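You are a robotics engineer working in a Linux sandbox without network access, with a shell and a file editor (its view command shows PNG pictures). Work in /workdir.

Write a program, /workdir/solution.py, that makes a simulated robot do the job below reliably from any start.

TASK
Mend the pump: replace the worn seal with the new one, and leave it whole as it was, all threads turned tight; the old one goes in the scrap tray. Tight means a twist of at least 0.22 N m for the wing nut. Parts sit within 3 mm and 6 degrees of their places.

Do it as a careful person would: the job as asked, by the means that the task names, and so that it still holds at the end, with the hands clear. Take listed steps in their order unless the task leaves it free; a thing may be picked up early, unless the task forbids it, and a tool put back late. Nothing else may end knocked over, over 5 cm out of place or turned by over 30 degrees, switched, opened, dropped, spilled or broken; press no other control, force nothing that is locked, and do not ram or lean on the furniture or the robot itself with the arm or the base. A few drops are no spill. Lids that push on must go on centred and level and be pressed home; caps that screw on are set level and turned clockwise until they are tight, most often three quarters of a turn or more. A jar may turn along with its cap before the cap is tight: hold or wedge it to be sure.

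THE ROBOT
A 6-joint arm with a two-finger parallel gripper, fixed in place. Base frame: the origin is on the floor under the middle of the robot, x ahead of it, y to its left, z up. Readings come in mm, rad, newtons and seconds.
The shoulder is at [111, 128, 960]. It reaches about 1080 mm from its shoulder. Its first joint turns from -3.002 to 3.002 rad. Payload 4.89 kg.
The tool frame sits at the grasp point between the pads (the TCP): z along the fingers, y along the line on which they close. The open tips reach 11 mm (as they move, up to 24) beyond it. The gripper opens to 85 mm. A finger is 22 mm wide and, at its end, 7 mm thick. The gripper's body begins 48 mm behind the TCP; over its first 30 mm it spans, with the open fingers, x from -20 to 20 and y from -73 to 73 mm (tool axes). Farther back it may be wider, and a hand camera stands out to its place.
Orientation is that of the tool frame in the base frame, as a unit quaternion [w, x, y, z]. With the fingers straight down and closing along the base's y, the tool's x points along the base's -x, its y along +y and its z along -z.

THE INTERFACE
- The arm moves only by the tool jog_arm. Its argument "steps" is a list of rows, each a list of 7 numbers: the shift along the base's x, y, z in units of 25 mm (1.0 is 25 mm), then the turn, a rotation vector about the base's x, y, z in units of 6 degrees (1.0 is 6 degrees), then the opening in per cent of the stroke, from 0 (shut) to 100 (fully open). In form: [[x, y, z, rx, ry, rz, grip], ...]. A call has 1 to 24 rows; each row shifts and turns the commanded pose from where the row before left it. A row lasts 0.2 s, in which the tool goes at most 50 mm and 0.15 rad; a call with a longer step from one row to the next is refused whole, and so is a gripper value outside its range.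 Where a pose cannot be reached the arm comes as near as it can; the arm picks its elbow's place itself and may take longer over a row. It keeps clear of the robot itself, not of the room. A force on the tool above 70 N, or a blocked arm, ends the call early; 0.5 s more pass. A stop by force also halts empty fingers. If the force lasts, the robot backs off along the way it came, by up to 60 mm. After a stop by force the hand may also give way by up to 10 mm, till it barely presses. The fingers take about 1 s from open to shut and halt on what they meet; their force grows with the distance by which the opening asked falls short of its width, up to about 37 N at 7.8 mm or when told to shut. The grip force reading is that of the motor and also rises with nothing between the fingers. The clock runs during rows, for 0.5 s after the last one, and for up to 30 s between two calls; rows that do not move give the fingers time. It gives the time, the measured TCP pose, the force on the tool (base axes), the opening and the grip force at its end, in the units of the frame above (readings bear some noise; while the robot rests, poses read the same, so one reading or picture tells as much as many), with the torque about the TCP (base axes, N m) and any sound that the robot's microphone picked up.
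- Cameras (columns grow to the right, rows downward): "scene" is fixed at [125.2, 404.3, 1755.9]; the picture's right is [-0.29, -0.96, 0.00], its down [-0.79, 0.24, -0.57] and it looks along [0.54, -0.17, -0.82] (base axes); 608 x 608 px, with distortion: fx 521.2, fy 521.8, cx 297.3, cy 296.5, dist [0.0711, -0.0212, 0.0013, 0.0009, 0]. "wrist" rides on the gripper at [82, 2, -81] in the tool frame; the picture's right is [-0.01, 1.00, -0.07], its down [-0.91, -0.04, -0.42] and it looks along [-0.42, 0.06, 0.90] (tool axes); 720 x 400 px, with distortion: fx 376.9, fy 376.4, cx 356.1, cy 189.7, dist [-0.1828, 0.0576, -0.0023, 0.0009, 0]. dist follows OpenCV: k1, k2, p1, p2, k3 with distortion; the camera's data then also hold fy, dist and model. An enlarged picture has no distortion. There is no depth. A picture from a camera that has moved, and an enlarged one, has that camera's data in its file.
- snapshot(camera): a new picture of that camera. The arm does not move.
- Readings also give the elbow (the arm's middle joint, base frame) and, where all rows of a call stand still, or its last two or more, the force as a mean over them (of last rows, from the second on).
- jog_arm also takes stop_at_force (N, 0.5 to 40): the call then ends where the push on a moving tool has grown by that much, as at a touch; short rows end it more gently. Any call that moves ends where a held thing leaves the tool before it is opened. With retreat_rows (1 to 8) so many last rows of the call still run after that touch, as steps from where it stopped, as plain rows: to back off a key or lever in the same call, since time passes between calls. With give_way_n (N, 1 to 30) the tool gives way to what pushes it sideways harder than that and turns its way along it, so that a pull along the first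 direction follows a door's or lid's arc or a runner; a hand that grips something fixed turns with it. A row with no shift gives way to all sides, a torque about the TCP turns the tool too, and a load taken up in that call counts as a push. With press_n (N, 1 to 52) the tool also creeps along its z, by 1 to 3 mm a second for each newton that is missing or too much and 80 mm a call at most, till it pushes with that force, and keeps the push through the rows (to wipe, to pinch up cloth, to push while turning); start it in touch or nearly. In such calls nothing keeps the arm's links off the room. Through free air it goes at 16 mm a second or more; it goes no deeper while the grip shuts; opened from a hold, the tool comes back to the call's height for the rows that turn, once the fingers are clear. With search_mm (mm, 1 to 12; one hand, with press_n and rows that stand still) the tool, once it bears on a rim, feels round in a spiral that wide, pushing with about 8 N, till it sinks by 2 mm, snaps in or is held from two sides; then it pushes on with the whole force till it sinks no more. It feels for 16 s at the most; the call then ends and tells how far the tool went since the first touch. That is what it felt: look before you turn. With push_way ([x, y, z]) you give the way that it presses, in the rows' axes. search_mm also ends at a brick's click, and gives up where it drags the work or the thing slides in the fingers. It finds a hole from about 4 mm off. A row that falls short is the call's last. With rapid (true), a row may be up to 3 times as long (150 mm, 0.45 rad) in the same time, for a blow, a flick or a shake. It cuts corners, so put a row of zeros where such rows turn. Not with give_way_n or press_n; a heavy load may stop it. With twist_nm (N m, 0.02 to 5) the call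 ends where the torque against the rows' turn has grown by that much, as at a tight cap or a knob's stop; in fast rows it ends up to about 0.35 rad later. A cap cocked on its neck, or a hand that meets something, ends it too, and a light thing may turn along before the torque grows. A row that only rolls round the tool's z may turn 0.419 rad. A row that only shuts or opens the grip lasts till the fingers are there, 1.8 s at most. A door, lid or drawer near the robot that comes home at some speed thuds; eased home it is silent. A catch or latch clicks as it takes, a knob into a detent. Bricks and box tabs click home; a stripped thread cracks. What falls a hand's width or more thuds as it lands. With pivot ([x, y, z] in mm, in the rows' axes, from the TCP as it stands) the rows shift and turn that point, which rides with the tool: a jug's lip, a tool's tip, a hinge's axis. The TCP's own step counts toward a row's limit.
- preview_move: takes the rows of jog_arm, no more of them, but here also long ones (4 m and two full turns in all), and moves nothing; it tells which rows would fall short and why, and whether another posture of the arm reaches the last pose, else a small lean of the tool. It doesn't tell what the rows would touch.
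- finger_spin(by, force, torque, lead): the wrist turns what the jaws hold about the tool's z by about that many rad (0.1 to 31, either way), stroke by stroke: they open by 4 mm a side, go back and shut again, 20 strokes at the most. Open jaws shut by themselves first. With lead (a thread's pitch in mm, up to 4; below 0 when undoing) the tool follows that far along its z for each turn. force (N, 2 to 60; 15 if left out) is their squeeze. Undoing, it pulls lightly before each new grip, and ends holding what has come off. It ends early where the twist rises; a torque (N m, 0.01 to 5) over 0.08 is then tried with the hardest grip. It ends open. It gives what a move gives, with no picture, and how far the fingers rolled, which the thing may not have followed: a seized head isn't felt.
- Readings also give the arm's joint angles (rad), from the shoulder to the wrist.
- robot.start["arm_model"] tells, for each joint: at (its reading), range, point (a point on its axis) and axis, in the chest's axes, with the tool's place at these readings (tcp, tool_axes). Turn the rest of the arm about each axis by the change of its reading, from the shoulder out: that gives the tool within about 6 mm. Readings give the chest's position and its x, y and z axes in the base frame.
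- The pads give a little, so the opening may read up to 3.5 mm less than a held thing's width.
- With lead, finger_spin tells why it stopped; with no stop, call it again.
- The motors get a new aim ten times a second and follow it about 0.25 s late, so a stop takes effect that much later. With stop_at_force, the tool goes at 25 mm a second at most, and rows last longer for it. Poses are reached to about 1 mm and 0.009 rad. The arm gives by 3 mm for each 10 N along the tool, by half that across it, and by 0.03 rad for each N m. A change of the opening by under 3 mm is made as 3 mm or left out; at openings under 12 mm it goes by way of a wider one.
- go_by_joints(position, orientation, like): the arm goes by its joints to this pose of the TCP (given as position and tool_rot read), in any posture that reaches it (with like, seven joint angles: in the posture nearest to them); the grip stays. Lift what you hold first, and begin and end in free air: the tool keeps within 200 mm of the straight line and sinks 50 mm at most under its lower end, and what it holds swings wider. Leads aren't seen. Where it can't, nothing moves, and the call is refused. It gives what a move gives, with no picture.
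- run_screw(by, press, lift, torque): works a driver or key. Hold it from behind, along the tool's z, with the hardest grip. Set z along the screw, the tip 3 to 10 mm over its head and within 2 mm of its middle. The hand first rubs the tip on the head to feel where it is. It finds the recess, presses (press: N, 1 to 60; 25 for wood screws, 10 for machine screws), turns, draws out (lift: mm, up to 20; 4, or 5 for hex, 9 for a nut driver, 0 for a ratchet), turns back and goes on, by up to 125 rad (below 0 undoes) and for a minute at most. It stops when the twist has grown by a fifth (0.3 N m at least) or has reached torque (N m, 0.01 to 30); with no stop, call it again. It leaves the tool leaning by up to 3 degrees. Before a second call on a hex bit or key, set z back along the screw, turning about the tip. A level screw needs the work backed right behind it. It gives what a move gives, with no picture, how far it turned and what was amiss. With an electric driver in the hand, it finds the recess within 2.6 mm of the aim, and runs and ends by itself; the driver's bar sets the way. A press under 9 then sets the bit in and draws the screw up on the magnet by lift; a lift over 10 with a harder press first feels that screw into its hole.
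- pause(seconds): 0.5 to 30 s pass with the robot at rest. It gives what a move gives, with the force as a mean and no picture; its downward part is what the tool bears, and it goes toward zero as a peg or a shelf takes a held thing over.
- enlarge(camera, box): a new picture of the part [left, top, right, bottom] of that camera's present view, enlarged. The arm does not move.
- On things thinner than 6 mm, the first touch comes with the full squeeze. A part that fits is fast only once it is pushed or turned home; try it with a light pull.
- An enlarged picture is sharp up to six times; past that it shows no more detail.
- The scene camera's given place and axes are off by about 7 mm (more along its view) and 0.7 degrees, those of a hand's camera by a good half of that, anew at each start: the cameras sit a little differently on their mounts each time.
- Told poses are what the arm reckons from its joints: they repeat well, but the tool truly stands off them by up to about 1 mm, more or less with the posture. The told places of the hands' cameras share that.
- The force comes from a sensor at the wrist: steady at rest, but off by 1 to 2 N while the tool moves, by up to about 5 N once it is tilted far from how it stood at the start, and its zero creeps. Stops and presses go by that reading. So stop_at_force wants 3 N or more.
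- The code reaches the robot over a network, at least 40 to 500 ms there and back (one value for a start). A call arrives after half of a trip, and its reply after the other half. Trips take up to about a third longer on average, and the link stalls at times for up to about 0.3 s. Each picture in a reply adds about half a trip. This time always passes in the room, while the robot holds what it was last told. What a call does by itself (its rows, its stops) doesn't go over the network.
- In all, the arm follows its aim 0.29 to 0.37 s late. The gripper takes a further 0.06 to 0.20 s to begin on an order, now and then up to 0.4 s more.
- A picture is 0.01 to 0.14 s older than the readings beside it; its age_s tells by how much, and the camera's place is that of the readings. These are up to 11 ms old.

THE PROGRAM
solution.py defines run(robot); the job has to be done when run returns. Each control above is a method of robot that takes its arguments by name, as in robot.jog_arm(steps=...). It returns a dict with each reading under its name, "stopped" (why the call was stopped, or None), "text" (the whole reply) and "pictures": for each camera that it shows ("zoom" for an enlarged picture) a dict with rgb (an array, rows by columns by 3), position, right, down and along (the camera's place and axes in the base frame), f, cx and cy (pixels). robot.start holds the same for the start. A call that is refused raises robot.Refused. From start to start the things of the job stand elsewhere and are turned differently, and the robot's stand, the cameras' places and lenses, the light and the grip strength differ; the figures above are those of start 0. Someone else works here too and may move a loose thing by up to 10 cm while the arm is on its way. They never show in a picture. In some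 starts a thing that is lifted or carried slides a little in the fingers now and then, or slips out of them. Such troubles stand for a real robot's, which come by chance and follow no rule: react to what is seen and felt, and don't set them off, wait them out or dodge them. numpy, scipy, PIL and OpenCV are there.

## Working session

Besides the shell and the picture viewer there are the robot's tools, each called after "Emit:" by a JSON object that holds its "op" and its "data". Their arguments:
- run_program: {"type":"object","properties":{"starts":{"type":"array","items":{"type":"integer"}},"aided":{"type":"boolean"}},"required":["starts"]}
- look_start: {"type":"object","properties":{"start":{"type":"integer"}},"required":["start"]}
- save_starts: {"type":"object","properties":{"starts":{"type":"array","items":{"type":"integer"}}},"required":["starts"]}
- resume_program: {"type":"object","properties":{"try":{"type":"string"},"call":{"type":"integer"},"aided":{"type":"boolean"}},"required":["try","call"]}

Start 0 reads:
clock: 0.0
position: [445.5, -9.5, 1235.1]
tool_rot: [0.0, 0.0, 1.0, -0.001]
contact_force: [0.3, -0.1, -0.3]
wrist_torque: [0.0, 0.05, 0.0]
width: 85.1
grasp_force: 0.1
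joint angles: [-0.379, -0.274, 0.0, 1.566, 1.293, 1.571, -0.379]
elbow: [-43.9, 48.9, 1369.0]
chest position: [-0.1, 0.0, 960.1]
chest axes: [[1.0, -0.0002, 0.0], [0.0002, 1.0, 0.0], [0.0, 0.0, 1.0]]
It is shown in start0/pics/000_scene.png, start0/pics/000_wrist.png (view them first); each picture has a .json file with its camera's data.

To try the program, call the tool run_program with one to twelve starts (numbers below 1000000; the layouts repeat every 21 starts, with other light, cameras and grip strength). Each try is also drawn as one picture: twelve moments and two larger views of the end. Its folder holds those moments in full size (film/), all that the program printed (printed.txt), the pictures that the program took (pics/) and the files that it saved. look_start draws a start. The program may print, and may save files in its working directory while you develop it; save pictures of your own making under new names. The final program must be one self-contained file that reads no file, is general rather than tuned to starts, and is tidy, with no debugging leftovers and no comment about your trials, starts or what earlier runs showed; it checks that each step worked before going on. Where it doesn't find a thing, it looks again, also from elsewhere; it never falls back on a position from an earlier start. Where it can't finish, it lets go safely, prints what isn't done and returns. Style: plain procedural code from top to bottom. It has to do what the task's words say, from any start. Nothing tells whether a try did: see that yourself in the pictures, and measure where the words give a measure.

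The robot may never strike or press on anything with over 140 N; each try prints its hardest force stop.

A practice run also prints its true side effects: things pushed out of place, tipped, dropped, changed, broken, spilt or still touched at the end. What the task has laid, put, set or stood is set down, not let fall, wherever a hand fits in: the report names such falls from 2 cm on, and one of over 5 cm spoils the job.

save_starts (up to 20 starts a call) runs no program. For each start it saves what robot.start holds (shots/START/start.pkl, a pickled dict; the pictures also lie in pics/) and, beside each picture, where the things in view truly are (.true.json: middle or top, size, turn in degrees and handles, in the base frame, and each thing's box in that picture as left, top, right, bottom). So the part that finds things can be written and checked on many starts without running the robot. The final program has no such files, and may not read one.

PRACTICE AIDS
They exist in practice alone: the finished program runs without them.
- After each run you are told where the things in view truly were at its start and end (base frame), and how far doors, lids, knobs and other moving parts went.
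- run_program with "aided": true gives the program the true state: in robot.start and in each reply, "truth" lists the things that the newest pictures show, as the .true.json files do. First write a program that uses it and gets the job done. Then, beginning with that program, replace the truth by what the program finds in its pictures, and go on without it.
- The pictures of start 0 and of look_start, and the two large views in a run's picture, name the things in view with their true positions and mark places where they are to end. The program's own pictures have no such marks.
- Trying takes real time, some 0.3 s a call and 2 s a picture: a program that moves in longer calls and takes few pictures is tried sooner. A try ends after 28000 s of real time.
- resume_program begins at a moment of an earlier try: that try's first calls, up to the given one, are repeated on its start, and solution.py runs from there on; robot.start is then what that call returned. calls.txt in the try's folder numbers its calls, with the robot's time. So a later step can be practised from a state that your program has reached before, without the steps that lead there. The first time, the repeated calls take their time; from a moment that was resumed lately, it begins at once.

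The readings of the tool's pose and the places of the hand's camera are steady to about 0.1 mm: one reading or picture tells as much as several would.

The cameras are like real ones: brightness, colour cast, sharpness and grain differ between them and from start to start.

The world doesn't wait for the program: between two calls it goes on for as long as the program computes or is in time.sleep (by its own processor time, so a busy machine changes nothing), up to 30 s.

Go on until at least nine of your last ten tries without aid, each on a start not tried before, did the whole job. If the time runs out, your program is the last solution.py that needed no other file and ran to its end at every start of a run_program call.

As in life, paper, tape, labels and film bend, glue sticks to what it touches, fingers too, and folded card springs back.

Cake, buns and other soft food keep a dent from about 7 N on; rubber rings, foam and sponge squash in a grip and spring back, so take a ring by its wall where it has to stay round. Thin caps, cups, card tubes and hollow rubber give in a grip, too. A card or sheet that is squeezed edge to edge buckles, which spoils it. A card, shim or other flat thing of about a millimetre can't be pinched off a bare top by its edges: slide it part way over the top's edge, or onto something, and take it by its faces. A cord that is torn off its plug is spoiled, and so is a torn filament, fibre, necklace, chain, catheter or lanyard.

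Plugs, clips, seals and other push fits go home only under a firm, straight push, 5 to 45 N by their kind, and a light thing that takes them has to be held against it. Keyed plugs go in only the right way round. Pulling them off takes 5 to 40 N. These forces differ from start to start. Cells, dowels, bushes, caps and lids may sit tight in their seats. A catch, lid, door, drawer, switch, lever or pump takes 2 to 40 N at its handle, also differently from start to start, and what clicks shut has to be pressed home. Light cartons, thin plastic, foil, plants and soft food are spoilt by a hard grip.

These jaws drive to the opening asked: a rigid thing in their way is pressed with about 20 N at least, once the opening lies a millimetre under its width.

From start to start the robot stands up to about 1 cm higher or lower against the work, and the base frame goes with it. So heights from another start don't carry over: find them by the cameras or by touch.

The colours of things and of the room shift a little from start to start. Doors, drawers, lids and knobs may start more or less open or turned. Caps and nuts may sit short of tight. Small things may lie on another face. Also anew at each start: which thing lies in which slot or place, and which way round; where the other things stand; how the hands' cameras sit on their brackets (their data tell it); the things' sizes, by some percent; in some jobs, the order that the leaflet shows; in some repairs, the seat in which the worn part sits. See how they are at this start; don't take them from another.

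```bash
cd /workdir; ls -laR . | head -50; cat start0/pics/*.json; nproc; python3 -c "import cv2, scipy, numpy; print(cv2.__version__, scipy.__version__, numpy.__version__)"
```

```text
.:
total 16
drwxr-xr-x  4 agent agent 4096 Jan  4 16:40 .
drwxr-xr-x 22 root  root  4096 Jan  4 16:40 ..
drwxr-xr-x  2 agent agent 4096 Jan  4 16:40 pics
drwxr-xr-x  3 agent agent 4096 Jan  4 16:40 start0

./pics:
total 8
drwxr-xr-x 2 agent agent 4096 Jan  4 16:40 .
drwxr-xr-x 4 agent agent 4096 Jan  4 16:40 ..

./start0:
total 12
drwxr-xr-x 3 agent agent 4096 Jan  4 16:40 .
drwxr-xr-x 4 agent agent 4096 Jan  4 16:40 ..
drwxr-xr-x 2 agent agent 4096 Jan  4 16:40 pics

./start0/pics:
total 968
drwxr-xr-x 2 agent agent   4096 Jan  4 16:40 .
drwxr-xr-x 3 agent agent   4096 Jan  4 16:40 ..
-rw-r--r-- 1 agent agent    273 Jan  1  1970 000_scene.json
-rw-r--r-- 1 agent agent 567108 Jan  1  1970 000_scene.png
-rw-r--r-- 1 agent agent    272 Jan  1  1970 000_wrist.json
-rw-r--r-- 1 agent agent 404064 Jan  1  1970 000_wrist.png
{"position": [125.2, 404.3, 1755.9], "right": [-0.2911, -0.9567, 0.0], "down": [-0.7876, 0.2397, -0.5676], "along": [0.543, -0.1652, -0.8233], "f": 521.2, "cx": 297.3, "cy": 296.5, "fy": 521.8, "dist": [0.0711, -0.0212, 0.0013, 0.0009, 0], "model": "radial", "age_s": 0.05}{"position": [364.6, -8.0, 1315.0], "right": [0.0111, 0.9978, 0.0658], "down": [0.9066, -0.0379, 0.4202], "along": [0.4217, 0.055, -0.905], "f": 376.9, "cx": 356.1, "cy": 189.7, "fy": 376.4, "dist": [-0.1828, 0.0576, -0.0023, 0.0009, 0], "model": "radial", "age_s": 0.023}2
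4.12.0 1.16.1 2.3.5
```

View /workdir/start0/pics/000_scene.png

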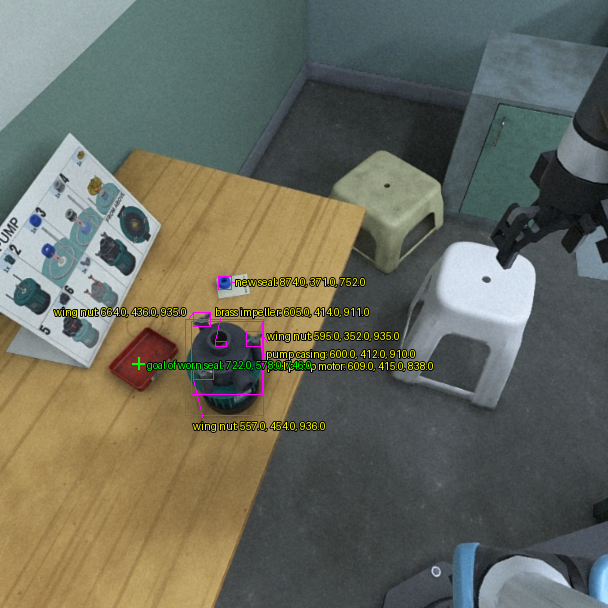

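View /workdir/start0/pics/000_wrist.png

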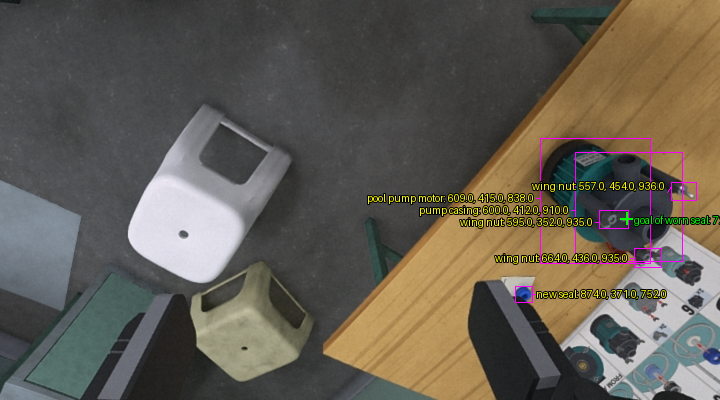

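Emit:
{"op": "save_starts", "data": {"starts": [0,1,2,3,4,5,6,7,8,9,10,11,12,13,14,15,16,17,18,19]}}

```text
shots/0: start.pkl, pics/000_scene.true.json, pics/000_wrist.true.json
shots/1: start.pkl, pics/000_scene.true.json, pics/000_wrist.true.json
shots/2: start.pkl, pics/000_scene.true.json, pics/000_wrist.true.json
shots/3: start.pkl, pics/000_scene.true.json, pics/000_wrist.true.json
shots/4: start.pkl, pics/000_scene.true.json, pics/000_wrist.true.json
shots/5: start.pkl, pics/000_scene.true.json, pics/000_wrist.true.json
shots/6: start.pkl, pics/000_scene.true.json, pics/000_wrist.true.json
shots/7: start.pkl, pics/000_scene.true.json, pics/000_wrist.true.json
shots/8: start.pkl, pics/000_scene.true.json, pics/000_wrist.true.json
shots/9: start.pkl, pics/000_scene.true.json, pics/000_wrist.true.json
shots/10: start.pkl, pics/000_scene.true.json, pics/000_wrist.true.json
shots/11: start.pkl, pics/000_scene.true.json, pics/000_wrist.true.json
shots/12: start.pkl, pics/000_scene.true.json, pics/000_wrist.true.json
shots/13: start.pkl, pics/000_scene.true.json, pics/000_wrist.true.json
shots/14: start.pkl, pics/000_scene.true.json, pics/000_wrist.true.json
shots/15: start.pkl, pics/000_scene.true.json, pics/000_wrist.true.json
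shots/16: start.pkl, pics/000_scene.true.json, pics/000_wrist.true.json
shots/17: start.pkl, pics/000_scene.true.json, pics/000_wrist.true.json
shots/18: start.pkl, pics/000_scene.true.json, pics/000_wrist.true.json
shots/19: start.pkl, pics/000_scene.true.json, pics/000_wrist.true.json
```

```bash
cd /workdir; ls shots/0 shots/0/pics; cat shots/0/pics/000_scene.true.json; echo; python3 -c "
import pickle
d=pickle.load(open('shots/0/start.pkl','rb'))
for k,v in d.items():
    if k=='pictures':
        for c,p in v.items():
            print(c,{a:(b if a!='rgb' else b.shape) for a,b in p.items()})
    else: print(k,repr(v))
"
```

```text
shots/0:
pics
start.pkl

shots/0/pics:
000_scene.json
000_scene.png
000_scene.true.json
000_wrist.json
000_wrist.png
000_wrist.true.json
{"time_s": 0.0, "things": [{"name": "pool pump motor", "centre": [609.0, 415.0, 838.0], "size": [147.0, 154.0, 192.0], "yaw": -69.0, "tilt": 0, "foot_top_z": [742.0, 934.0], "box": [185, 319, 263, 415]}, {"name": "new seal", "centre": [874.0, 371.0, 752.0], "size": [30.0, 30.0, 15.0], "yaw": 120.0, "tilt": 0, "foot_top_z": [744.0, 759.0], "box": [218, 276, 231, 289]}, {"name": "brass impeller", "centre": [605.0, 414.0, 911.0], "size": [84.0, 84.0, 22.0], "yaw": -69.0, "tilt": 0, "foot_top_z": [901.0, 922.0], "box": [215, 341, 226, 346]}, {"name": "pump casing", "centre": [600.0, 412.0, 910.0], "size": [129.0, 157.0, 86.0], "yaw": -69.0, "tilt": 0, "foot_top_z": [867.0, 954.0], "box": [191, 321, 262, 394]}, {"name": "wing nut", "centre": [664.0, 436.0, 935.0], "size": [35.0, 15.0, 22.0], "yaw": -69.0, "tilt": 0, "foot_top_z": [924.0, 946.0], "box": [193, 312, 210, 326]}, {"name": "wing nut", "centre": [557.0, 454.0, 936.0], "size": [35.0, 15.0, 22.0], "yaw": 61.0, "tilt": 0, "foot_top_z": [925.0, 946.0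], "box": [193, 367, 213, 379]}, {"name": "wing nut", "centre": [595.0, 352.0, 935.0], "size": [35.0, 15.0, 22.0], "yaw": -69.0, "tilt": 0, "foot_top_z": [924.0, 946.0], "box": [246, 331, 263, 346]}, {"name": "tray", "top": [722.0, 578.0, 746.0], "size": [118.0, 88.0], "yaw": -50.0}]}
stopped None
text 'clock: 0.0\nposition: [445.5, -9.5, 1235.1]\ntool_rot: [0.0, 0.0, 1.0, -0.001]\ncontact_force: [0.3, -0.1, -0.3]\nwrist_torque: [0.0, 0.05, 0.0]\nwidth: 85.1\ngrasp_force: 0.1\njoint angles: [-0.379, -0.274, 0.0, 1.566, 1.293, 1.571, -0.379]\nelbow: [-43.9, 48.9, 1369.0]\nchest position: [-0.1, 0.0, 960.1]\nchest axes: [[1.0, -0.0002, 0.0], [0.0002, 1.0, 0.0], [0.0, 0.0, 1.0]]'
clock 0.0
position [445.5, -9.5, 1235.1]
tool_rot [0.0, 0.0, 1.0, -0.001]
contact_force [0.3, -0.1, -0.3]
wrist_torque [0.0, 0.05, 0.0]
width 85.1
grasp_force 0.1
joint angles [-0.379, -0.274, 0.0, 1.566, 1.293, 1.571, -0.379]
elbow [-43.9, 48.9, 1369.0]
chest position [-0.1, 0.0, 960.1]
chest axes [[1.0, -0.0002, 0.0], [0.0002, 1.0, 0.0], [0.0, 0.0, 1.0]]
scene {'position': array([ 125.2,  404.3, 1755.9]), 'right': array([-0.2911, -0.9567,  0.    ]), 'down': array([-0.7876,  0.2397, -0.5676]), 'along': array([ 0.543 , -0.1652, -0.8233]), 'f': 521.2, 'cx': 297.3, 'cy': 296.5, 'fy': 521.8, 'dist': array([ 0.0711, -0.0212,  0.0013,  0.0009,  0.    ]), 'model': 'radial', 'age_s': 0.05, 'rgb': (608, 608, 3)}
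wrist {'position': array([ 364.6,   -8. , 1315. ]), 'right': array([0.0111, 0.9978, 0.0658]), 'down': array([ 0.9066, -0.0379,  0.4202]), 'along': array([ 0.4217,  0.055 , -0.905 ]), 'f': 376.9, 'cx': 356.1, 'cy': 189.7, 'fy': 376.4, 'dist': array([-0.1828,  0.0576, -0.0023,  0.0009,  0.    ]), 'model': 'radial', 'age_s': 0.023, 'rgb': (400, 720, 3)}
arm_model {'at': [-0.37856, -0.27454, 0.0, 1.56626, 1.29259, 1.57167, -0.37856], 'range': [[-2.96706, 2.96706], [-1.65806, 1.95477], [0.0, 0.0], [0.03491, 2.86234], [-1.15192, 4.76475], [-2.96706, 2.96706], [-3.05433, 3.05433]], 'point': [[60.0, 0.0, 0.0], [111.0, 128.2, 0.0], [111.0, 128.2, 0.0], [-44.5, 49.1, 409.1], [305.7, -90.2, 517.1], [352.6, 27.8, 517.1], [445.6, -9.2, 417.2]], 'axis': [[0.0, 0.0, 1.0], [0.3696, 0.9292, 0.0], [0.0, 0.0, 0.0], [0.3696, 0.9292, 0.0], [-0.3696, -0.9292, 0.0], [-0.9292, 0.3696, -0.0009], [0.0006, -0.0011, -1.0]], 'slides': [False, False, False, False, False, False, False], 'tcp': [445.7, -9.4, 275.1], 'tool_axes': [[-1.0, 0.0, -0.0006], [0.0, 1.0, -0.0011], [0.0006, -0.0011, -1.0]]}
```

Emit:
{"op": "save_starts", "data": {"starts": [20,21,22,23,24,25,26,27,28,29,30,31,32,33,34,35,36,37,38,39]}}

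```text
shots/20: start.pkl, pics/000_scene.true.json, pics/000_wrist.true.json
shots/21: start.pkl, pics/000_scene.true.json, pics/000_wrist.true.json
shots/22: start.pkl, pics/000_scene.true.json, pics/000_wrist.true.json
shots/23: start.pkl, pics/000_scene.true.json, pics/000_wrist.true.json
shots/24: start.pkl, pics/000_scene.true.json, pics/000_wrist.true.json
shots/25: start.pkl, pics/000_scene.true.json, pics/000_wrist.true.json
shots/26: start.pkl, pics/000_scene.true.json, pics/000_wrist.true.json
shots/27: start.pkl, pics/000_scene.true.json, pics/000_wrist.true.json
shots/28: start.pkl, pics/000_scene.true.json, pics/000_wrist.true.json
shots/29: start.pkl, pics/000_scene.true.json, pics/000_wrist.true.json
shots/30: start.pkl, pics/000_scene.true.json, pics/000_wrist.true.json
shots/31: start.pkl, pics/000_scene.true.json, pics/000_wrist.true.json
shots/32: start.pkl, pics/000_scene.true.json, pics/000_wrist.true.json
shots/33: start.pkl, pics/000_scene.true.json, pics/000_wrist.true.json
shots/34: start.pkl, pics/000_scene.true.json, pics/000_wrist.true.json
shots/35: start.pkl, pics/000_scene.true.json, pics/000_wrist.true.json
shots/36: start.pkl, pics/000_scene.true.json, pics/000_wrist.true.json
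shots/37: start.pkl, pics/000_scene.true.json, pics/000_wrist.true.json
shots/38: start.pkl, pics/000_scene.true.json, pics/000_wrist.true.json
shots/39: start.pkl, pics/000_scene.true.json, pics/000_wrist.true.json
```

```bash
cd /workdir; mkdir -p tmp; cat > tmp/a.py <<'E'
import pickle, json, numpy as np, cv2
for g in range(3):
    ims=[]
    for s in range(g*9,g*9+9):
        d=pickle.load(open(f'shots/{s}/start.pkl','rb'))
        im=d['pictures']['scene']['rgb'].copy()
        cv2.putText(im,str(s),(10,30),0,1,(255,255,0),2)
        ims.append(im)
    M=np.vstack([np.hstack(ims[i*3:i*3+3]) for i in range(3)])
    cv2.imwrite(f'tmp/sc{g}.png',M[...,::-1])
for s in range(40):
    d=pickle.load(open(f'shots/{s}/start.pkl','rb'))
    t=json.load(open(f'shots/{s}/pics/000_scene.true.json'))
    print(s,d['position'],d['tool_rot'],d['pictures']['scene']['position'],d['pictures']['scene']['along'],d['pictures']['scene']['rgb'].shape,d['pictures']['wrist']['rgb'].shape,d['chest position'])
    if s<22:
      for th in t['things']:
        print('    ',th['name'],th.get('centre',th.get('top')),th['size'],th['yaw'],th.get('foot_top_z'))
E
python3 tmp/a.py
```

```text
0 [445.5, -9.5, 1235.1] [0.0, 0.0, 1.0, -0.001] [ 125.2  404.3 1755.9] [ 0.543  -0.1652 -0.8233] (608, 608, 3) (400, 720, 3) [-0.1, 0.0, 960.1]
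     pool pump motor [609.0, 415.0, 838.0] [147.0, 154.0, 192.0] -69.0 [742.0, 934.0]
     new seal [874.0, 371.0, 752.0] [30.0, 30.0, 15.0] 120.0 [744.0, 759.0]
     brass impeller [605.0, 414.0, 911.0] [84.0, 84.0, 22.0] -69.0 [901.0, 922.0]
     pump casing [600.0, 412.0, 910.0] [129.0, 157.0, 86.0] -69.0 [867.0, 954.0]
     wing nut [664.0, 436.0, 935.0] [35.0, 15.0, 22.0] -69.0 [924.0, 946.0]
     wing nut [557.0, 454.0, 936.0] [35.0, 15.0, 22.0] 61.0 [925.0, 946.0]
     wing nut [595.0, 352.0, 935.0] [35.0, 15.0, 22.0] -69.0 [924.0, 946.0]
     tray [722.0, 578.0, 746.0] [118.0, 88.0] -50.0 None
1 [293.3, 372.8, 1201.0] [0.0, 0.0, 1.0, 0.0] [ 103.4  501.4 1667.8] [ 0.6454 -0.1547 -0.7481] (608, 608, 3) (400, 720, 3) [0.2, -0.2, 960.0]
     pool pump motor [805.0, 371.0, 835.0] [137.0, 144.0, 180.0] -69.0 [746.0, 925.0]
     new seal [889.0, 147.0, 755.0] [28.0, 28.0, 14.0] -42.0 [748.0, 762.0]
     pump casing [796.0, 368.0, 903.0] [121.0, 147.0, 81.0] -69.0 [863.0, 944.0]
     wing nut [856.0, 391.0, 928.0] [33.0, 14.0, 20.0] 122.0 [918.0, 938.0]
     wing nut [756.0, 407.0, 926.0] [33.0, 14.0, 20.0] -69.0 [916.0, 936.0]
     wing nut [792.0, 312.0, 928.0] [33.0, 14.0, 20.0] 73.0 [918.0, 938.0]
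     tray [621.0, 509.0, 749.0] [123.0, 90.0] -52.0 None
2 [573.8, -78.6, 1133.6] [0.0, 0.0, 1.0, 0.0] [ 197.6  216.1 1589.3] [ 0.6543 -0.1257 -0.7457] (608, 608, 3) (400, 720, 3) [0.1, -0.1, 959.8]
     pool pump motor [865.0, 303.0, 830.0] [132.0, 139.0, 173.0] -34.0 [743.0, 916.0]
     new seal [888.0, 85.0, 752.0] [27.0, 27.0, 14.0] 147.0 [745.0, 759.0]
     pump casing [860.0, 296.0, 895.0] [116.0, 141.0, 78.0] -34.0 [856.0, 934.0]
     wing nut [894.0, 347.0, 917.0] [32.0, 14.0, 19.0] 120.0 [908.0, 927.0]
     wing nut [807.0, 304.0, 918.0] [32.0, 14.0, 19.0] -131.0 [908.0, 927.0]
     wing nut [888.0, 250.0, 918.0] [32.0, 14.0, 19.0] -58.0 [908.0, 928.0]
     tray [652.0, 215.0, 747.0] [117.0, 93.0] -155.0 None
3 [434.7, -353.0, 1214.6] [-0.001, -0.001, 1.0, 0.001] [ 949.9 -541.2 1730.8] [-0.2912  0.4909 -0.8211] (608, 608, 3) (400, 720, 3) [-0.0, 0.1, 960.0]
     pool pump motor [845.0, -21.0, 823.0] [141.0, 148.0, 184.0] -45.0 [731.0, 915.0]
     new seal [1038.0, -3.0, 741.0] [29.0, 29.0, 14.0] 116.0 [733.0, 748.0]
     pump casing [838.0, -27.0, 893.0] [124.0, 151.0, 83.0] -45.0 [851.0, 934.0]
     wing nut [885.0, 19.0, 916.0] [34.0, 14.0, 21.0] -45.0 [906.0, 927.0]
     wing nut [784.0, -8.0, 916.0] [34.0, 14.0, 21.0] -45.0 [906.0, 927.0]
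     wing nut [858.0, -81.0, 916.0] [34.0, 14.0, 21.0] -45.0 [906.0, 927.0]
     tray [771.0, 205.0, 735.0] [117.0, 93.0] 0.0 None
4 [182.3, 438.1, 1199.8] [0.0, 0.001, 1.0, 0.001] [-130.3  646.4 1473.9] [ 0.8151 -0.2751 -0.5098] (608, 608, 3) (400, 720, 3) [-0.1, 0.2, 960.0]
     pool pump motor [805.0, 427.0, 824.0] [126.0, 132.0, 164.0] -72.0 [742.0, 906.0]
     new seal [1007.0, 195.0, 750.0] [26.0, 26.0, 13.0] -42.0 [744.0, 757.0]
     pump casing [797.0, 424.0, 886.0] [110.0, 134.0, 74.0] -72.0 [849.0, 923.0]
     wing nut [852.0, 442.0, 907.0] [30.0, 13.0, 18.0] -72.0 [898.0, 916.0]
     wing nut [762.0, 462.0, 908.0] [30.0, 13.0, 18.0] -35.0 [899.0, 917.0]
     wing nut [790.0, 373.0, 908.0] [30.0, 13.0, 18.0] -41.0 [899.0, 917.0]
     tray [658.0, 577.0, 746.0] [118.0, 92.0] -44.0 None
5 [315.1, 436.5, 1136.2] [0.0, 0.0, 1.0, 0.0] [1149.8 -418.1 1463.6] [-0.3313  0.7523 -0.5695] (608, 608, 3) (400, 720, 3) [0.0, -0.1, 960.0]
     pool pump motor [880.0, 236.0, 834.0] [142.0, 149.0, 185.0] -68.0 [741.0, 926.0]
     new seal [935.0, 88.0, 750.0] [29.0, 29.0, 15.0] 178.0 [743.0, 758.0]
     pump casing [871.0, 233.0, 904.0] [124.0, 152.0, 83.0] -68.0 [862.0, 945.0]
     wing nut [932.0, 258.0, 929.0] [34.0, 15.0, 21.0] 68.0 [918.0, 939.0]
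     wing nut [829.0, 272.0, 927.0] [34.0, 15.0, 21.0] -68.0 [917.0, 938.0]
     wing nut [868.0, 175.0, 928.0] [34.0, 15.0, 21.0] -164.0 [918.0, 939.0]
     tray [714.0, 510.0, 745.0] [119.0, 89.0] -62.0 None
6 [499.1, 125.8, 1165.5] [0.0, 0.0, 1.0, 0.0] [ 965.5 -973.3 1722.9] [-0.0939  0.7965 -0.5973] (608, 608, 3) (400, 720, 3) [0.1, 0.0, 959.9]
     pool pump motor [797.0, 199.0, 825.0] [129.0, 135.0, 168.0] -69.0 [741.0, 910.0]
     new seal [968.0, -122.0, 750.0] [26.0, 26.0, 13.0] 101.0 [743.0, 757.0]
     pump casing [790.0, 196.0, 889.0] [113.0, 138.0, 76.0] -69.0 [851.0, 927.0]
     wing nut [846.0, 217.0, 912.0] [31.0, 13.0, 19.0] 145.0 [903.0, 922.0]
     wing nut [752.0, 233.0, 911.0] [31.0, 13.0, 19.0] -69.0 [901.0, 920.0]
     wing nut [785.0, 144.0, 911.0] [31.0, 13.0, 19.0] -69.0 [901.0, 920.0]
     tray [709.0, 418.0, 745.0] [118.0, 93.0] -67.0 None
7 [403.1, -228.3, 1153.9] [0.0, 0.0, 1.0, 0.0] [-249.1  139.1 2008.7] [ 0.6897 -0.0485 -0.7224] (608, 608, 3) (400, 720, 3) [0.2, -0.2, 960.0]
     pool pump motor [805.0, 197.0, 833.0] [135.0, 142.0, 176.0] 3.0 [745.0, 921.0]
     new seal [963.0, 15.0, 754.0] [28.0, 28.0, 14.0] -72.0 [747.0, 761.0]
     pump casing [805.0, 188.0, 899.0] [118.0, 144.0, 79.0] 3.0 [860.0, 939.0]
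     wing nut [802.0, 251.0, 922.0] [32.0, 14.0, 20.0] 167.0 [913.0, 932.0]
     wing nut [756.0, 162.0, 923.0] [32.0, 14.0, 20.0] 59.0 [913.0, 933.0]
     wing nut [856.0, 167.0, 923.0] [32.0, 14.0, 20.0] 18.0 [913.0, 933.0]
     tray [676.0, 460.0, 749.0] [121.0, 94.0] -63.0 None
8 [494.7, 172.3, 1232.8] [0.0, 0.0, 1.0, 0.0] [ 855.6 -462.5 1726.3] [-0.0863  0.5794 -0.8105] (608, 608, 3) (400, 720, 3) [0.1, -0.2, 959.9]
     pool pump motor [794.0, -43.0, 839.0] [138.0, 145.0, 181.0] -64.0 [748.0, 929.0]
     new seal [991.0, -116.0, 757.0] [28.0, 28.0, 14.0] -22.0 [750.0, 765.0]
     brass impeller [791.0, -45.0, 908.0] [79.0, 79.0, 20.0] -64.0 [898.0, 918.0]
     pump casing [786.0, -47.0, 907.0] [121.0, 148.0, 81.0] -64.0 [866.0, 947.0]
     wing nut [844.0, -19.0, 931.0] [33.0, 14.0, 20.0] 56.0 [921.0, 942.0]
     wing nut [742.0, -12.0, 932.0] [33.0, 14.0, 20.0] -49.0 [922.0, 942.0]
     wing nut [787.0, -104.0, 930.0] [33.0, 14.0, 20.0] -64.0 [920.0, 940.0]
     tray [738.0, 337.0, 752.0] [118.0, 93.0] -61.0 None
9 [591.6, 171.1, 1148.3] [0.0, 0.0, 1.0, 0.0] [1098.  -151.7 1653.5] [-0.3372  0.5701 -0.7492] (608, 608, 3) (400, 720, 3) [0.1, 0.0, 960.0]
     pool pump motor [714.0, 405.0, 836.0] [132.0, 139.0, 173.0] -89.0 [749.0, 922.0]
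     new seal [1000.0, 265.0, 758.0] [27.0, 27.0, 14.0] -49.0 [751.0, 765.0]
     pump casing [706.0, 404.0, 901.0] [116.0, 141.0, 78.0] -89.0 [862.0, 940.0]
     wing nut [767.0, 406.0, 925.0] [32.0, 14.0, 19.0] 84.0 [915.0, 934.0]
     wing nut [682.0, 453.0, 924.0] [32.0, 14.0, 19.0] -14.0 [915.0, 934.0]
     wing nut [684.0, 355.0, 925.0] [32.0, 14.0, 19.0] 130.0 [915.0, 935.0]
     tray [587.0, 604.0, 753.0] [124.0, 88.0] -30.0 None
10 [281.8, 363.0, 1205.7] [0.0, 0.0, 1.0, 0.0] [ 840.7 -564.4 2299.1] [-0.1303  0.629  -0.7664] (608, 608, 3) (400, 720, 3) [-0.0, 0.1, 960.1]
     pool pump motor [667.0, 576.0, 832.0] [131.0, 138.0, 171.0] -23.0 [746.0, 918.0]
     new seal [761.0, 490.0, 755.0] [27.0, 27.0, 13.0] -151.0 [748.0, 762.0]
     pump casing [663.0, 568.0, 897.0] [115.0, 140.0, 77.0] -23.0 [858.0, 935.0]
     wing nut [687.0, 625.0, 920.0] [32.0, 13.0, 19.0] -130.0 [911.0, 930.0]
     wing nut [610.0, 566.0, 919.0] [32.0, 13.0, 19.0] -23.0 [909.0, 928.0]
     wing nut [699.0, 529.0, 919.0] [32.0, 13.0, 19.0] -152.0 [910.0, 929.0]
     tray [428.0, 731.0, 750.0] [124.0, 92.0] -48.0 None
11 [559.7, 41.4, 1199.9] [0.002, -0.001, 1.0, 0.0] [-395.9  423.6 1623.1] [ 0.8505 -0.0558 -0.5229] (608, 608, 3) (400, 720, 3) [-0.2, 0.1, 960.1]
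     pool pump motor [797.0, 347.0, 831.0] [136.0, 143.0, 178.0] -75.0 [742.0, 920.0]
     new seal [855.0, 117.0, 751.0] [28.0, 28.0, 14.0] 103.0 [744.0, 758.0]
     pump casing [788.0, 345.0, 898.0] [119.0, 145.0, 80.0] -75.0 [858.0, 938.0]
     wing nut [849.0, 361.0, 921.0] [33.0, 14.0, 20.0] -75.0 [911.0, 931.0]
     wing nut [752.0, 387.0, 921.0] [33.0, 14.0, 20.0] -123.0 [911.0, 931.0]
     wing nut [778.0, 290.0, 921.0] [33.0, 14.0, 20.0] -75.0 [911.0, 931.0]
     tray [578.0, 557.0, 745.0] [122.0, 93.0] -38.0 None
12 [348.5, 346.9, 1197.1] [-0.001, 0.0, 1.0, 0.0] [-755.6  521.5 1778.8] [ 0.8513 -0.0708 -0.5199] (608, 608, 3) (400, 720, 3) [0.2, -0.0, 960.0]
     pool pump motor [713.0, 358.0, 818.0] [126.0, 132.0, 164.0] -114.0 [736.0, 900.0]
     new seal [857.0, 248.0, 744.0] [26.0, 26.0, 13.0] 156.0 [738.0, 751.0]
     pump casing [705.0, 361.0, 880.0] [110.0, 134.0, 74.0] -114.0 [843.0, 917.0]
     wing nut [759.0, 338.0, 902.0] [30.0, 13.0, 18.0] 22.0 [893.0, 911.0]
     wing nut [704.0, 412.0, 902.0] [30.0, 13.0, 18.0] -84.0 [893.0, 911.0]
     wing nut [667.0, 327.0, 901.0] [30.0, 13.0, 18.0] -114.0 [892.0, 910.0]
     tray [500.0, 639.0, 739.0] [118.0, 87.0] -41.0 None
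13 [491.0, 171.9, 1127.7] [0.0, 0.0, 1.0, 0.0] [ 839.4 -426.3 1726.9] [ 0.0232  0.6563 -0.7541] (608, 608, 3) (400, 720, 3) [-0.2, -0.0, 960.1]
     pool pump motor [763.0, 229.0, 833.0] [128.0, 134.0, 167.0] -45.0 [750.0, 917.0]
     new seal [1097.0, 88.0, 758.0] [26.0, 26.0, 13.0] 43.0 [752.0, 765.0]
     pump casing [757.0, 224.0, 897.0] [112.0, 137.0, 75.0] -45.0 [859.0, 934.0]
     wing nut [799.0, 266.0, 918.0] [31.0, 13.0, 19.0] -45.0 [909.0, 928.0]
     wing nut [708.0, 241.0, 918.0] [31.0, 13.0, 19.0] -45.0 [909.0, 928.0]
     wing nut [774.0, 174.0, 918.0] [31.0, 13.0, 19.0] -45.0 [909.0, 928.0]
     tray [649.0, 499.0, 754.0] [119.0, 93.0] -30.0 None
14 [543.0, 137.8, 1209.6] [0.0, 0.0, 1.0, 0.0] [  45.5  655.8 1497.7] [ 0.6766 -0.3652 -0.6394] (608, 608, 3) (400, 720, 3) [-0.1, 0.1, 960.1]
     pool pump motor [767.0, 447.0, 823.0] [132.0, 139.0, 173.0] -123.0 [737.0, 909.0]
     new seal [892.0, 237.0, 745.0] [27.0, 27.0, 14.0] -47.0 [739.0, 752.0]
     pump casing [760.0, 452.0, 888.0] [116.0, 141.0, 78.0] -123.0 [849.0, 927.0]
     wing nut [811.0, 418.0, 912.0] [32.0, 14.0, 19.0] 55.0 [902.0, 921.0]
     wing nut [767.0, 505.0, 910.0] [32.0, 14.0, 19.0] -123.0 [900.0, 920.0]
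     wing nut [713.0, 424.0, 910.0] [32.0, 14.0, 19.0] -123.0 [900.0, 920.0]
     tray [618.0, 591.0, 740.0] [117.0, 92.0] -55.0 None
15 [603.3, -1.4, 1169.4] [0.0, 0.0, 1.0, 0.0] [ 864.  -964.8 1716.9] [-0.0597  0.8022 -0.594 ] (608, 608, 3) (400, 720, 3) [0.0, 0.1, 959.7]
     pool pump motor [791.0, -22.0, 831.0] [144.0, 151.0, 188.0] 4.0 [737.0, 925.0]
     new seal [1009.0, -6.0, 746.0] [30.0, 30.0, 15.0] -100.0 [739.0, 753.0]
     pump casing [792.0, -31.0, 901.0] [126.0, 154.0, 84.0] 4.0 [859.0, 944.0]
     wing nut [788.0, 35.0, 927.0] [35.0, 15.0, 21.0] 33.0 [916.0, 937.0]
     wing nut [741.0, -60.0, 928.0] [35.0, 15.0, 21.0] 19.0 [917.0, 938.0]
     wing nut [847.0, -53.0, 927.0] [35.0, 15.0, 21.0] 147.0 [916.0, 938.0]
     tray [721.0, 380.0, 741.0] [119.0, 89.0] -77.0 None
16 [293.0, -389.7, 1126.0] [0.0, 0.0, 1.0, 0.0] [  221.2 -1023.9  2105.7] [ 0.4376  0.4282 -0.7907] (608, 608, 3) (400, 720, 3) [-0.1, -0.1, 960.0]
     pool pump motor [812.0, -248.0, 832.0] [134.0, 141.0, 175.0] -119.0 [744.0, 920.0]
     new seal [784.0, -598.0, 753.0] [28.0, 28.0, 14.0] -74.0 [746.0, 760.0]
     pump casing [805.0, -244.0, 898.0] [118.0, 143.0, 79.0] -119.0 [858.0, 937.0]
     wing nut [859.0, -274.0, 922.0] [32.0, 14.0, 20.0] -18.0 [912.0, 932.0]
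     wing nut [808.0, -189.0, 922.0] [32.0, 14.0, 20.0] -46.0 [912.0, 932.0]
     wing nut [760.0, -276.0, 920.0] [32.0, 14.0, 20.0] -119.0 [911.0, 930.0]
     tray [918.0, -53.0, 748.0] [121.0, 91.0] -90.0 None
17 [550.1, 107.2, 1138.9] [0.0, 0.0, 1.0, 0.0] [ 763.9 -689.7 1762.1] [ 0.0713  0.7677 -0.6368] (608, 608, 3) (400, 720, 3) [0.1, 0.0, 959.9]
     pool pump motor [866.0, 198.0, 839.0] [141.0, 148.0, 184.0] -5.0 [747.0, 931.0]
     new seal [1102.0, 175.0, 756.0] [29.0, 29.0, 14.0] -172.0 [749.0, 763.0]
     pump casing [865.0, 189.0, 908.0] [124.0, 150.0, 83.0] -5.0 [867.0, 950.0]
     wing nut [871.0, 254.0, 932.0] [34.0, 14.0, 21.0] -5.0 [922.0, 942.0]
     wing nut [811.0, 169.0, 933.0] [34.0, 14.0, 21.0] 79.0 [923.0, 944.0]
     wing nut [915.0, 160.0, 933.0] [34.0, 14.0, 21.0] -79.0 [922.0, 943.0]
     tray [784.0, 354.0, 751.0] [123.0, 93.0] 77.0 None
18 [623.0, -147.8, 1120.9] [0.0, 0.001, 1.0, 0.001] [ 449.  -734.3 1982.8] [ 0.3279  0.4564 -0.8271] (608, 608, 3) (400, 720, 3) [0.0, 0.1, 960.1]
     pool pump motor [826.0, -194.0, 822.0] [130.0, 137.0, 170.0] -86.0 [737.0, 907.0]
     new seal [871.0, -408.0, 746.0] [27.0, 27.0, 13.0] -63.0 [739.0, 752.0]
     brass impeller [822.0, -195.0, 887.0] [74.0, 74.0, 19.0] -86.0 [877.0, 897.0]
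     pump casing [817.0, -195.0, 886.0] [114.0, 139.0, 76.0] -86.0 [848.0, 924.0]
     wing nut [878.0, -191.0, 909.0] [31.0, 13.0, 19.0] 137.0 [899.0, 918.0]
     wing nut [792.0, -148.0, 908.0] [31.0, 13.0, 19.0] 2.0 [899.0, 918.0]
     wing nut [798.0, -244.0, 908.0] [31.0, 13.0, 19.0] -86.0 [898.0, 918.0]
     tray [905.0, 142.0, 741.0] [123.0, 92.0] -99.0 None
19 [124.8, 527.9, 1169.4] [0.0, 0.0, 1.0, 0.0] [ 873.8 -225.7 1598.4] [-0.2481  0.6802 -0.6897] (608, 608, 3) (400, 720, 3) [-0.0, 0.0, 960.0]
     pool pump motor [696.0, 403.0, 824.0] [129.0, 136.0, 169.0] -11.0 [739.0, 909.0]
     new seal [867.0, 239.0, 748.0] [27.0, 27.0, 13.0] -123.0 [741.0, 755.0]
     pump casing [694.0, 395.0, 888.0] [114.0, 138.0, 76.0] -11.0 [850.0, 926.0]
     wing nut [705.0, 454.0, 911.0] [31.0, 13.0, 19.0] 17.0 [902.0, 921.0]
     wing nut [643.0, 381.0, 911.0] [31.0, 13.0, 19.0] -124.0 [902.0, 921.0]
     wing nut [737.0, 364.0, 910.0] [31.0, 13.0, 19.0] -11.0 [900.0, 919.0]
     tray [504.0, 646.0, 743.0] [115.0, 92.0] -33.0 None
20 [421.1, 218.0, 1208.9] [-0.001, 0.0, 1.0, 0.0] [1070.2 -176.  1607.3] [-0.384   0.5641 -0.731 ] (608, 608, 3) (400, 720, 3) [-0.0, 0.0, 960.1]
     pool pump motor [731.0, 471.0, 831.0] [138.0, 145.0, 180.0] -101.0 [740.0, 921.0]
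     new seal [918.0, 149.0, 749.0] [28.0, 28.0, 14.0] -49.0 [742.0, 757.0]
     pump casing [722.0, 473.0, 899.0] [121.0, 147.0, 81.0] -101.0 [858.0, 939.0]
     wing nut [785.0, 461.0, 922.0] [33.0, 14.0, 20.0] -101.0 [912.0, 932.0]
     wing nut [709.0, 528.0, 922.0] [33.0, 14.0, 20.0] -101.0 [912.0, 932.0]
     wing nut [689.0, 428.0, 922.0] [33.0, 14.0, 20.0] -101.0 [912.0, 932.0]
     tray [545.0, 613.0, 744.0] [121.0, 89.0] -40.0 None
21 [472.6, 196.9, 1135.9] [0.001, 0.0, 1.0, 0.0] [-244.   257.8 1730.1] [ 0.7714  0.1178 -0.6253] (608, 608, 3) (400, 720, 3) [0.0, 0.1, 960.1]
     pool pump motor [609.0, 415.0, 838.0] [147.0, 154.0, 192.0] -69.0 [742.0, 934.0]
     new seal [873.0, 371.0, 752.0] [30.0, 30.0, 15.0] 120.0 [744.0, 759.0]
     pump casing [600.0, 412.0, 910.0] [129.0, 157.0, 86.0] -69.0 [867.0, 954.0]
     wing nut [664.0, 436.0, 935.0] [35.0, 15.0, 22.0] -69.0 [924.0, 946.0]
     wing nut [557.0, 454.0, 936.0] [35.0, 15.0, 22.0] 61.0 [925.0, 946.0]
     wing nut [595.0, 352.0, 935.0] [35.0, 15.0, 22.0] -69.0 [924.0, 946.0]
     tray [722.0, 578.0, 746.0] [118.0, 88.0] -50.0 None
22 [553.8, -84.2, 1120.8] [0.0, 0.0, 1.0, 0.001] [ -99.3  272.6 1453.2] [ 0.8593  0.0807 -0.5051] (608, 608, 3) (400, 720, 3) [0.1, 0.1, 960.1]
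23 [507.5, -246.6, 1160.8] [-0.001, 0.0, 1.0, 0.0] [ 698.7 -630.6 1542.7] [ 0.0403  0.8352 -0.5484] (608, 608, 3) (400, 720, 3) [-0.0, -0.2, 960.0]
24 [523.7, 165.1, 1185.5] [-0.001, 0.0, 1.0, -0.001] [ 654.6 -645.  1963.7] [ 0.1499  0.5576 -0.8164] (608, 608, 3) (400, 720, 3) [0.1, -0.0, 960.1]
25 [369.7, 300.7, 1105.4] [0.0, 0.0, 1.0, 0.0] [  43.9  603.9 1434.4] [ 0.7622 -0.3089 -0.5688] (608, 608, 3) (400, 720, 3) [-0.1, -0.1, 959.9]
26 [544.7, 133.4, 1210.5] [0.0, 0.0, 1.0, 0.0] [ 781.1 -300.7 1708.2] [ 0.047   0.5916 -0.8049] (608, 608, 3) (400, 720, 3) [-0.1, 0.0, 960.0]
27 [353.0, 425.4, 1166.2] [0.001, 0.001, 1.0, 0.0] [ 998.2 -682.2 1495.4] [-0.1499  0.7937 -0.5895] (608, 608, 3) (400, 720, 3) [0.1, -0.0, 960.0]
28 [521.7, 279.7, 1143.0] [0.0, 0.0, 1.0, 0.0] [ 908.8 -435.  1718.1] [-0.0351  0.6281 -0.7773] (608, 608, 3) (400, 720, 3) [0.1, 0.1, 960.1]
29 [531.6, -116.5, 1215.1] [0.0, 0.0, 1.0, 0.0] [ 950.1 -686.1 1983.7] [-0.1309  0.5753 -0.8074] (608, 608, 3) (400, 720, 3) [0.0, -0.1, 960.1]
30 [559.1, 42.0, 1156.7] [0.001, 0.0, 1.0, -0.001] [1007.1 -156.  1749.6] [-0.2825  0.5186 -0.807 ] (608, 608, 3) (400, 720, 3) [-0.2, 0.0, 960.0]
31 [295.1, 476.8, 1171.6] [0.001, 0.0, 1.0, 0.001] [ 887.9 -203.1 1996.7] [-0.1909  0.5658 -0.8022] (608, 608, 3) (400, 720, 3) [0.1, -0.1, 960.1]
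32 [410.0, 343.1, 1168.9] [0.0, 0.001, 1.0, 0.0] [  30.5  560.9 1482.5] [ 0.7585 -0.2079 -0.6177] (608, 608, 3) (400, 720, 3) [-0.0, -0.1, 960.0]
33 [363.9, 347.4, 1099.1] [0.0, 0.0, 1.0, 0.0] [ 717.6 -277.7 1631.9] [ 0.0121  0.6961 -0.7179] (608, 608, 3) (400, 720, 3) [0.0, 0.0, 960.0]
34 [482.9, -87.2, 1196.3] [0.0, 0.002, 1.0, 0.0] [1245.8 -553.5 1526.2] [-0.4263  0.6903 -0.5845] (608, 608, 3) (400, 720, 3) [0.0, -0.0, 960.0]
35 [330.9, 339.8, 1211.9] [0.001, 0.0, 1.0, 0.0] [1126.1 -427.1 1997. ] [-0.2567  0.5748 -0.777 ] (608, 608, 3) (400, 720, 3) [0.0, 0.0, 960.0]
36 [591.5, -221.0, 1129.5] [0.0, 0.0, 1.0, 0.0] [ 977.7 -615.  1552.9] [-0.2061  0.7161 -0.6669] (608, 608, 3) (400, 720, 3) [-0.0, 0.0, 960.1]
37 [560.2, 14.8, 1157.2] [0.0, 0.0, 1.0, 0.0] [   52.7 -1201.7  1667. ] [ 0.5794  0.6188 -0.5305] (608, 608, 3) (400, 720, 3) [0.2, -0.1, 960.0]
38 [285.1, 337.5, 1150.6] [0.0, 0.0, 1.0, 0.0] [  81.2  712.6 1483.5] [ 0.6855 -0.525  -0.5044] (608, 608, 3) (400, 720, 3) [0.1, 0.0, 960.0]
39 [352.0, -412.7, 1127.5] [0.0, 0.0, 1.0, 0.0] [ 334.2  349.4 1716.3] [ 0.4631 -0.4545 -0.7609] (608, 608, 3) (400, 720, 3) [0.0, -0.1, 960.1]
```

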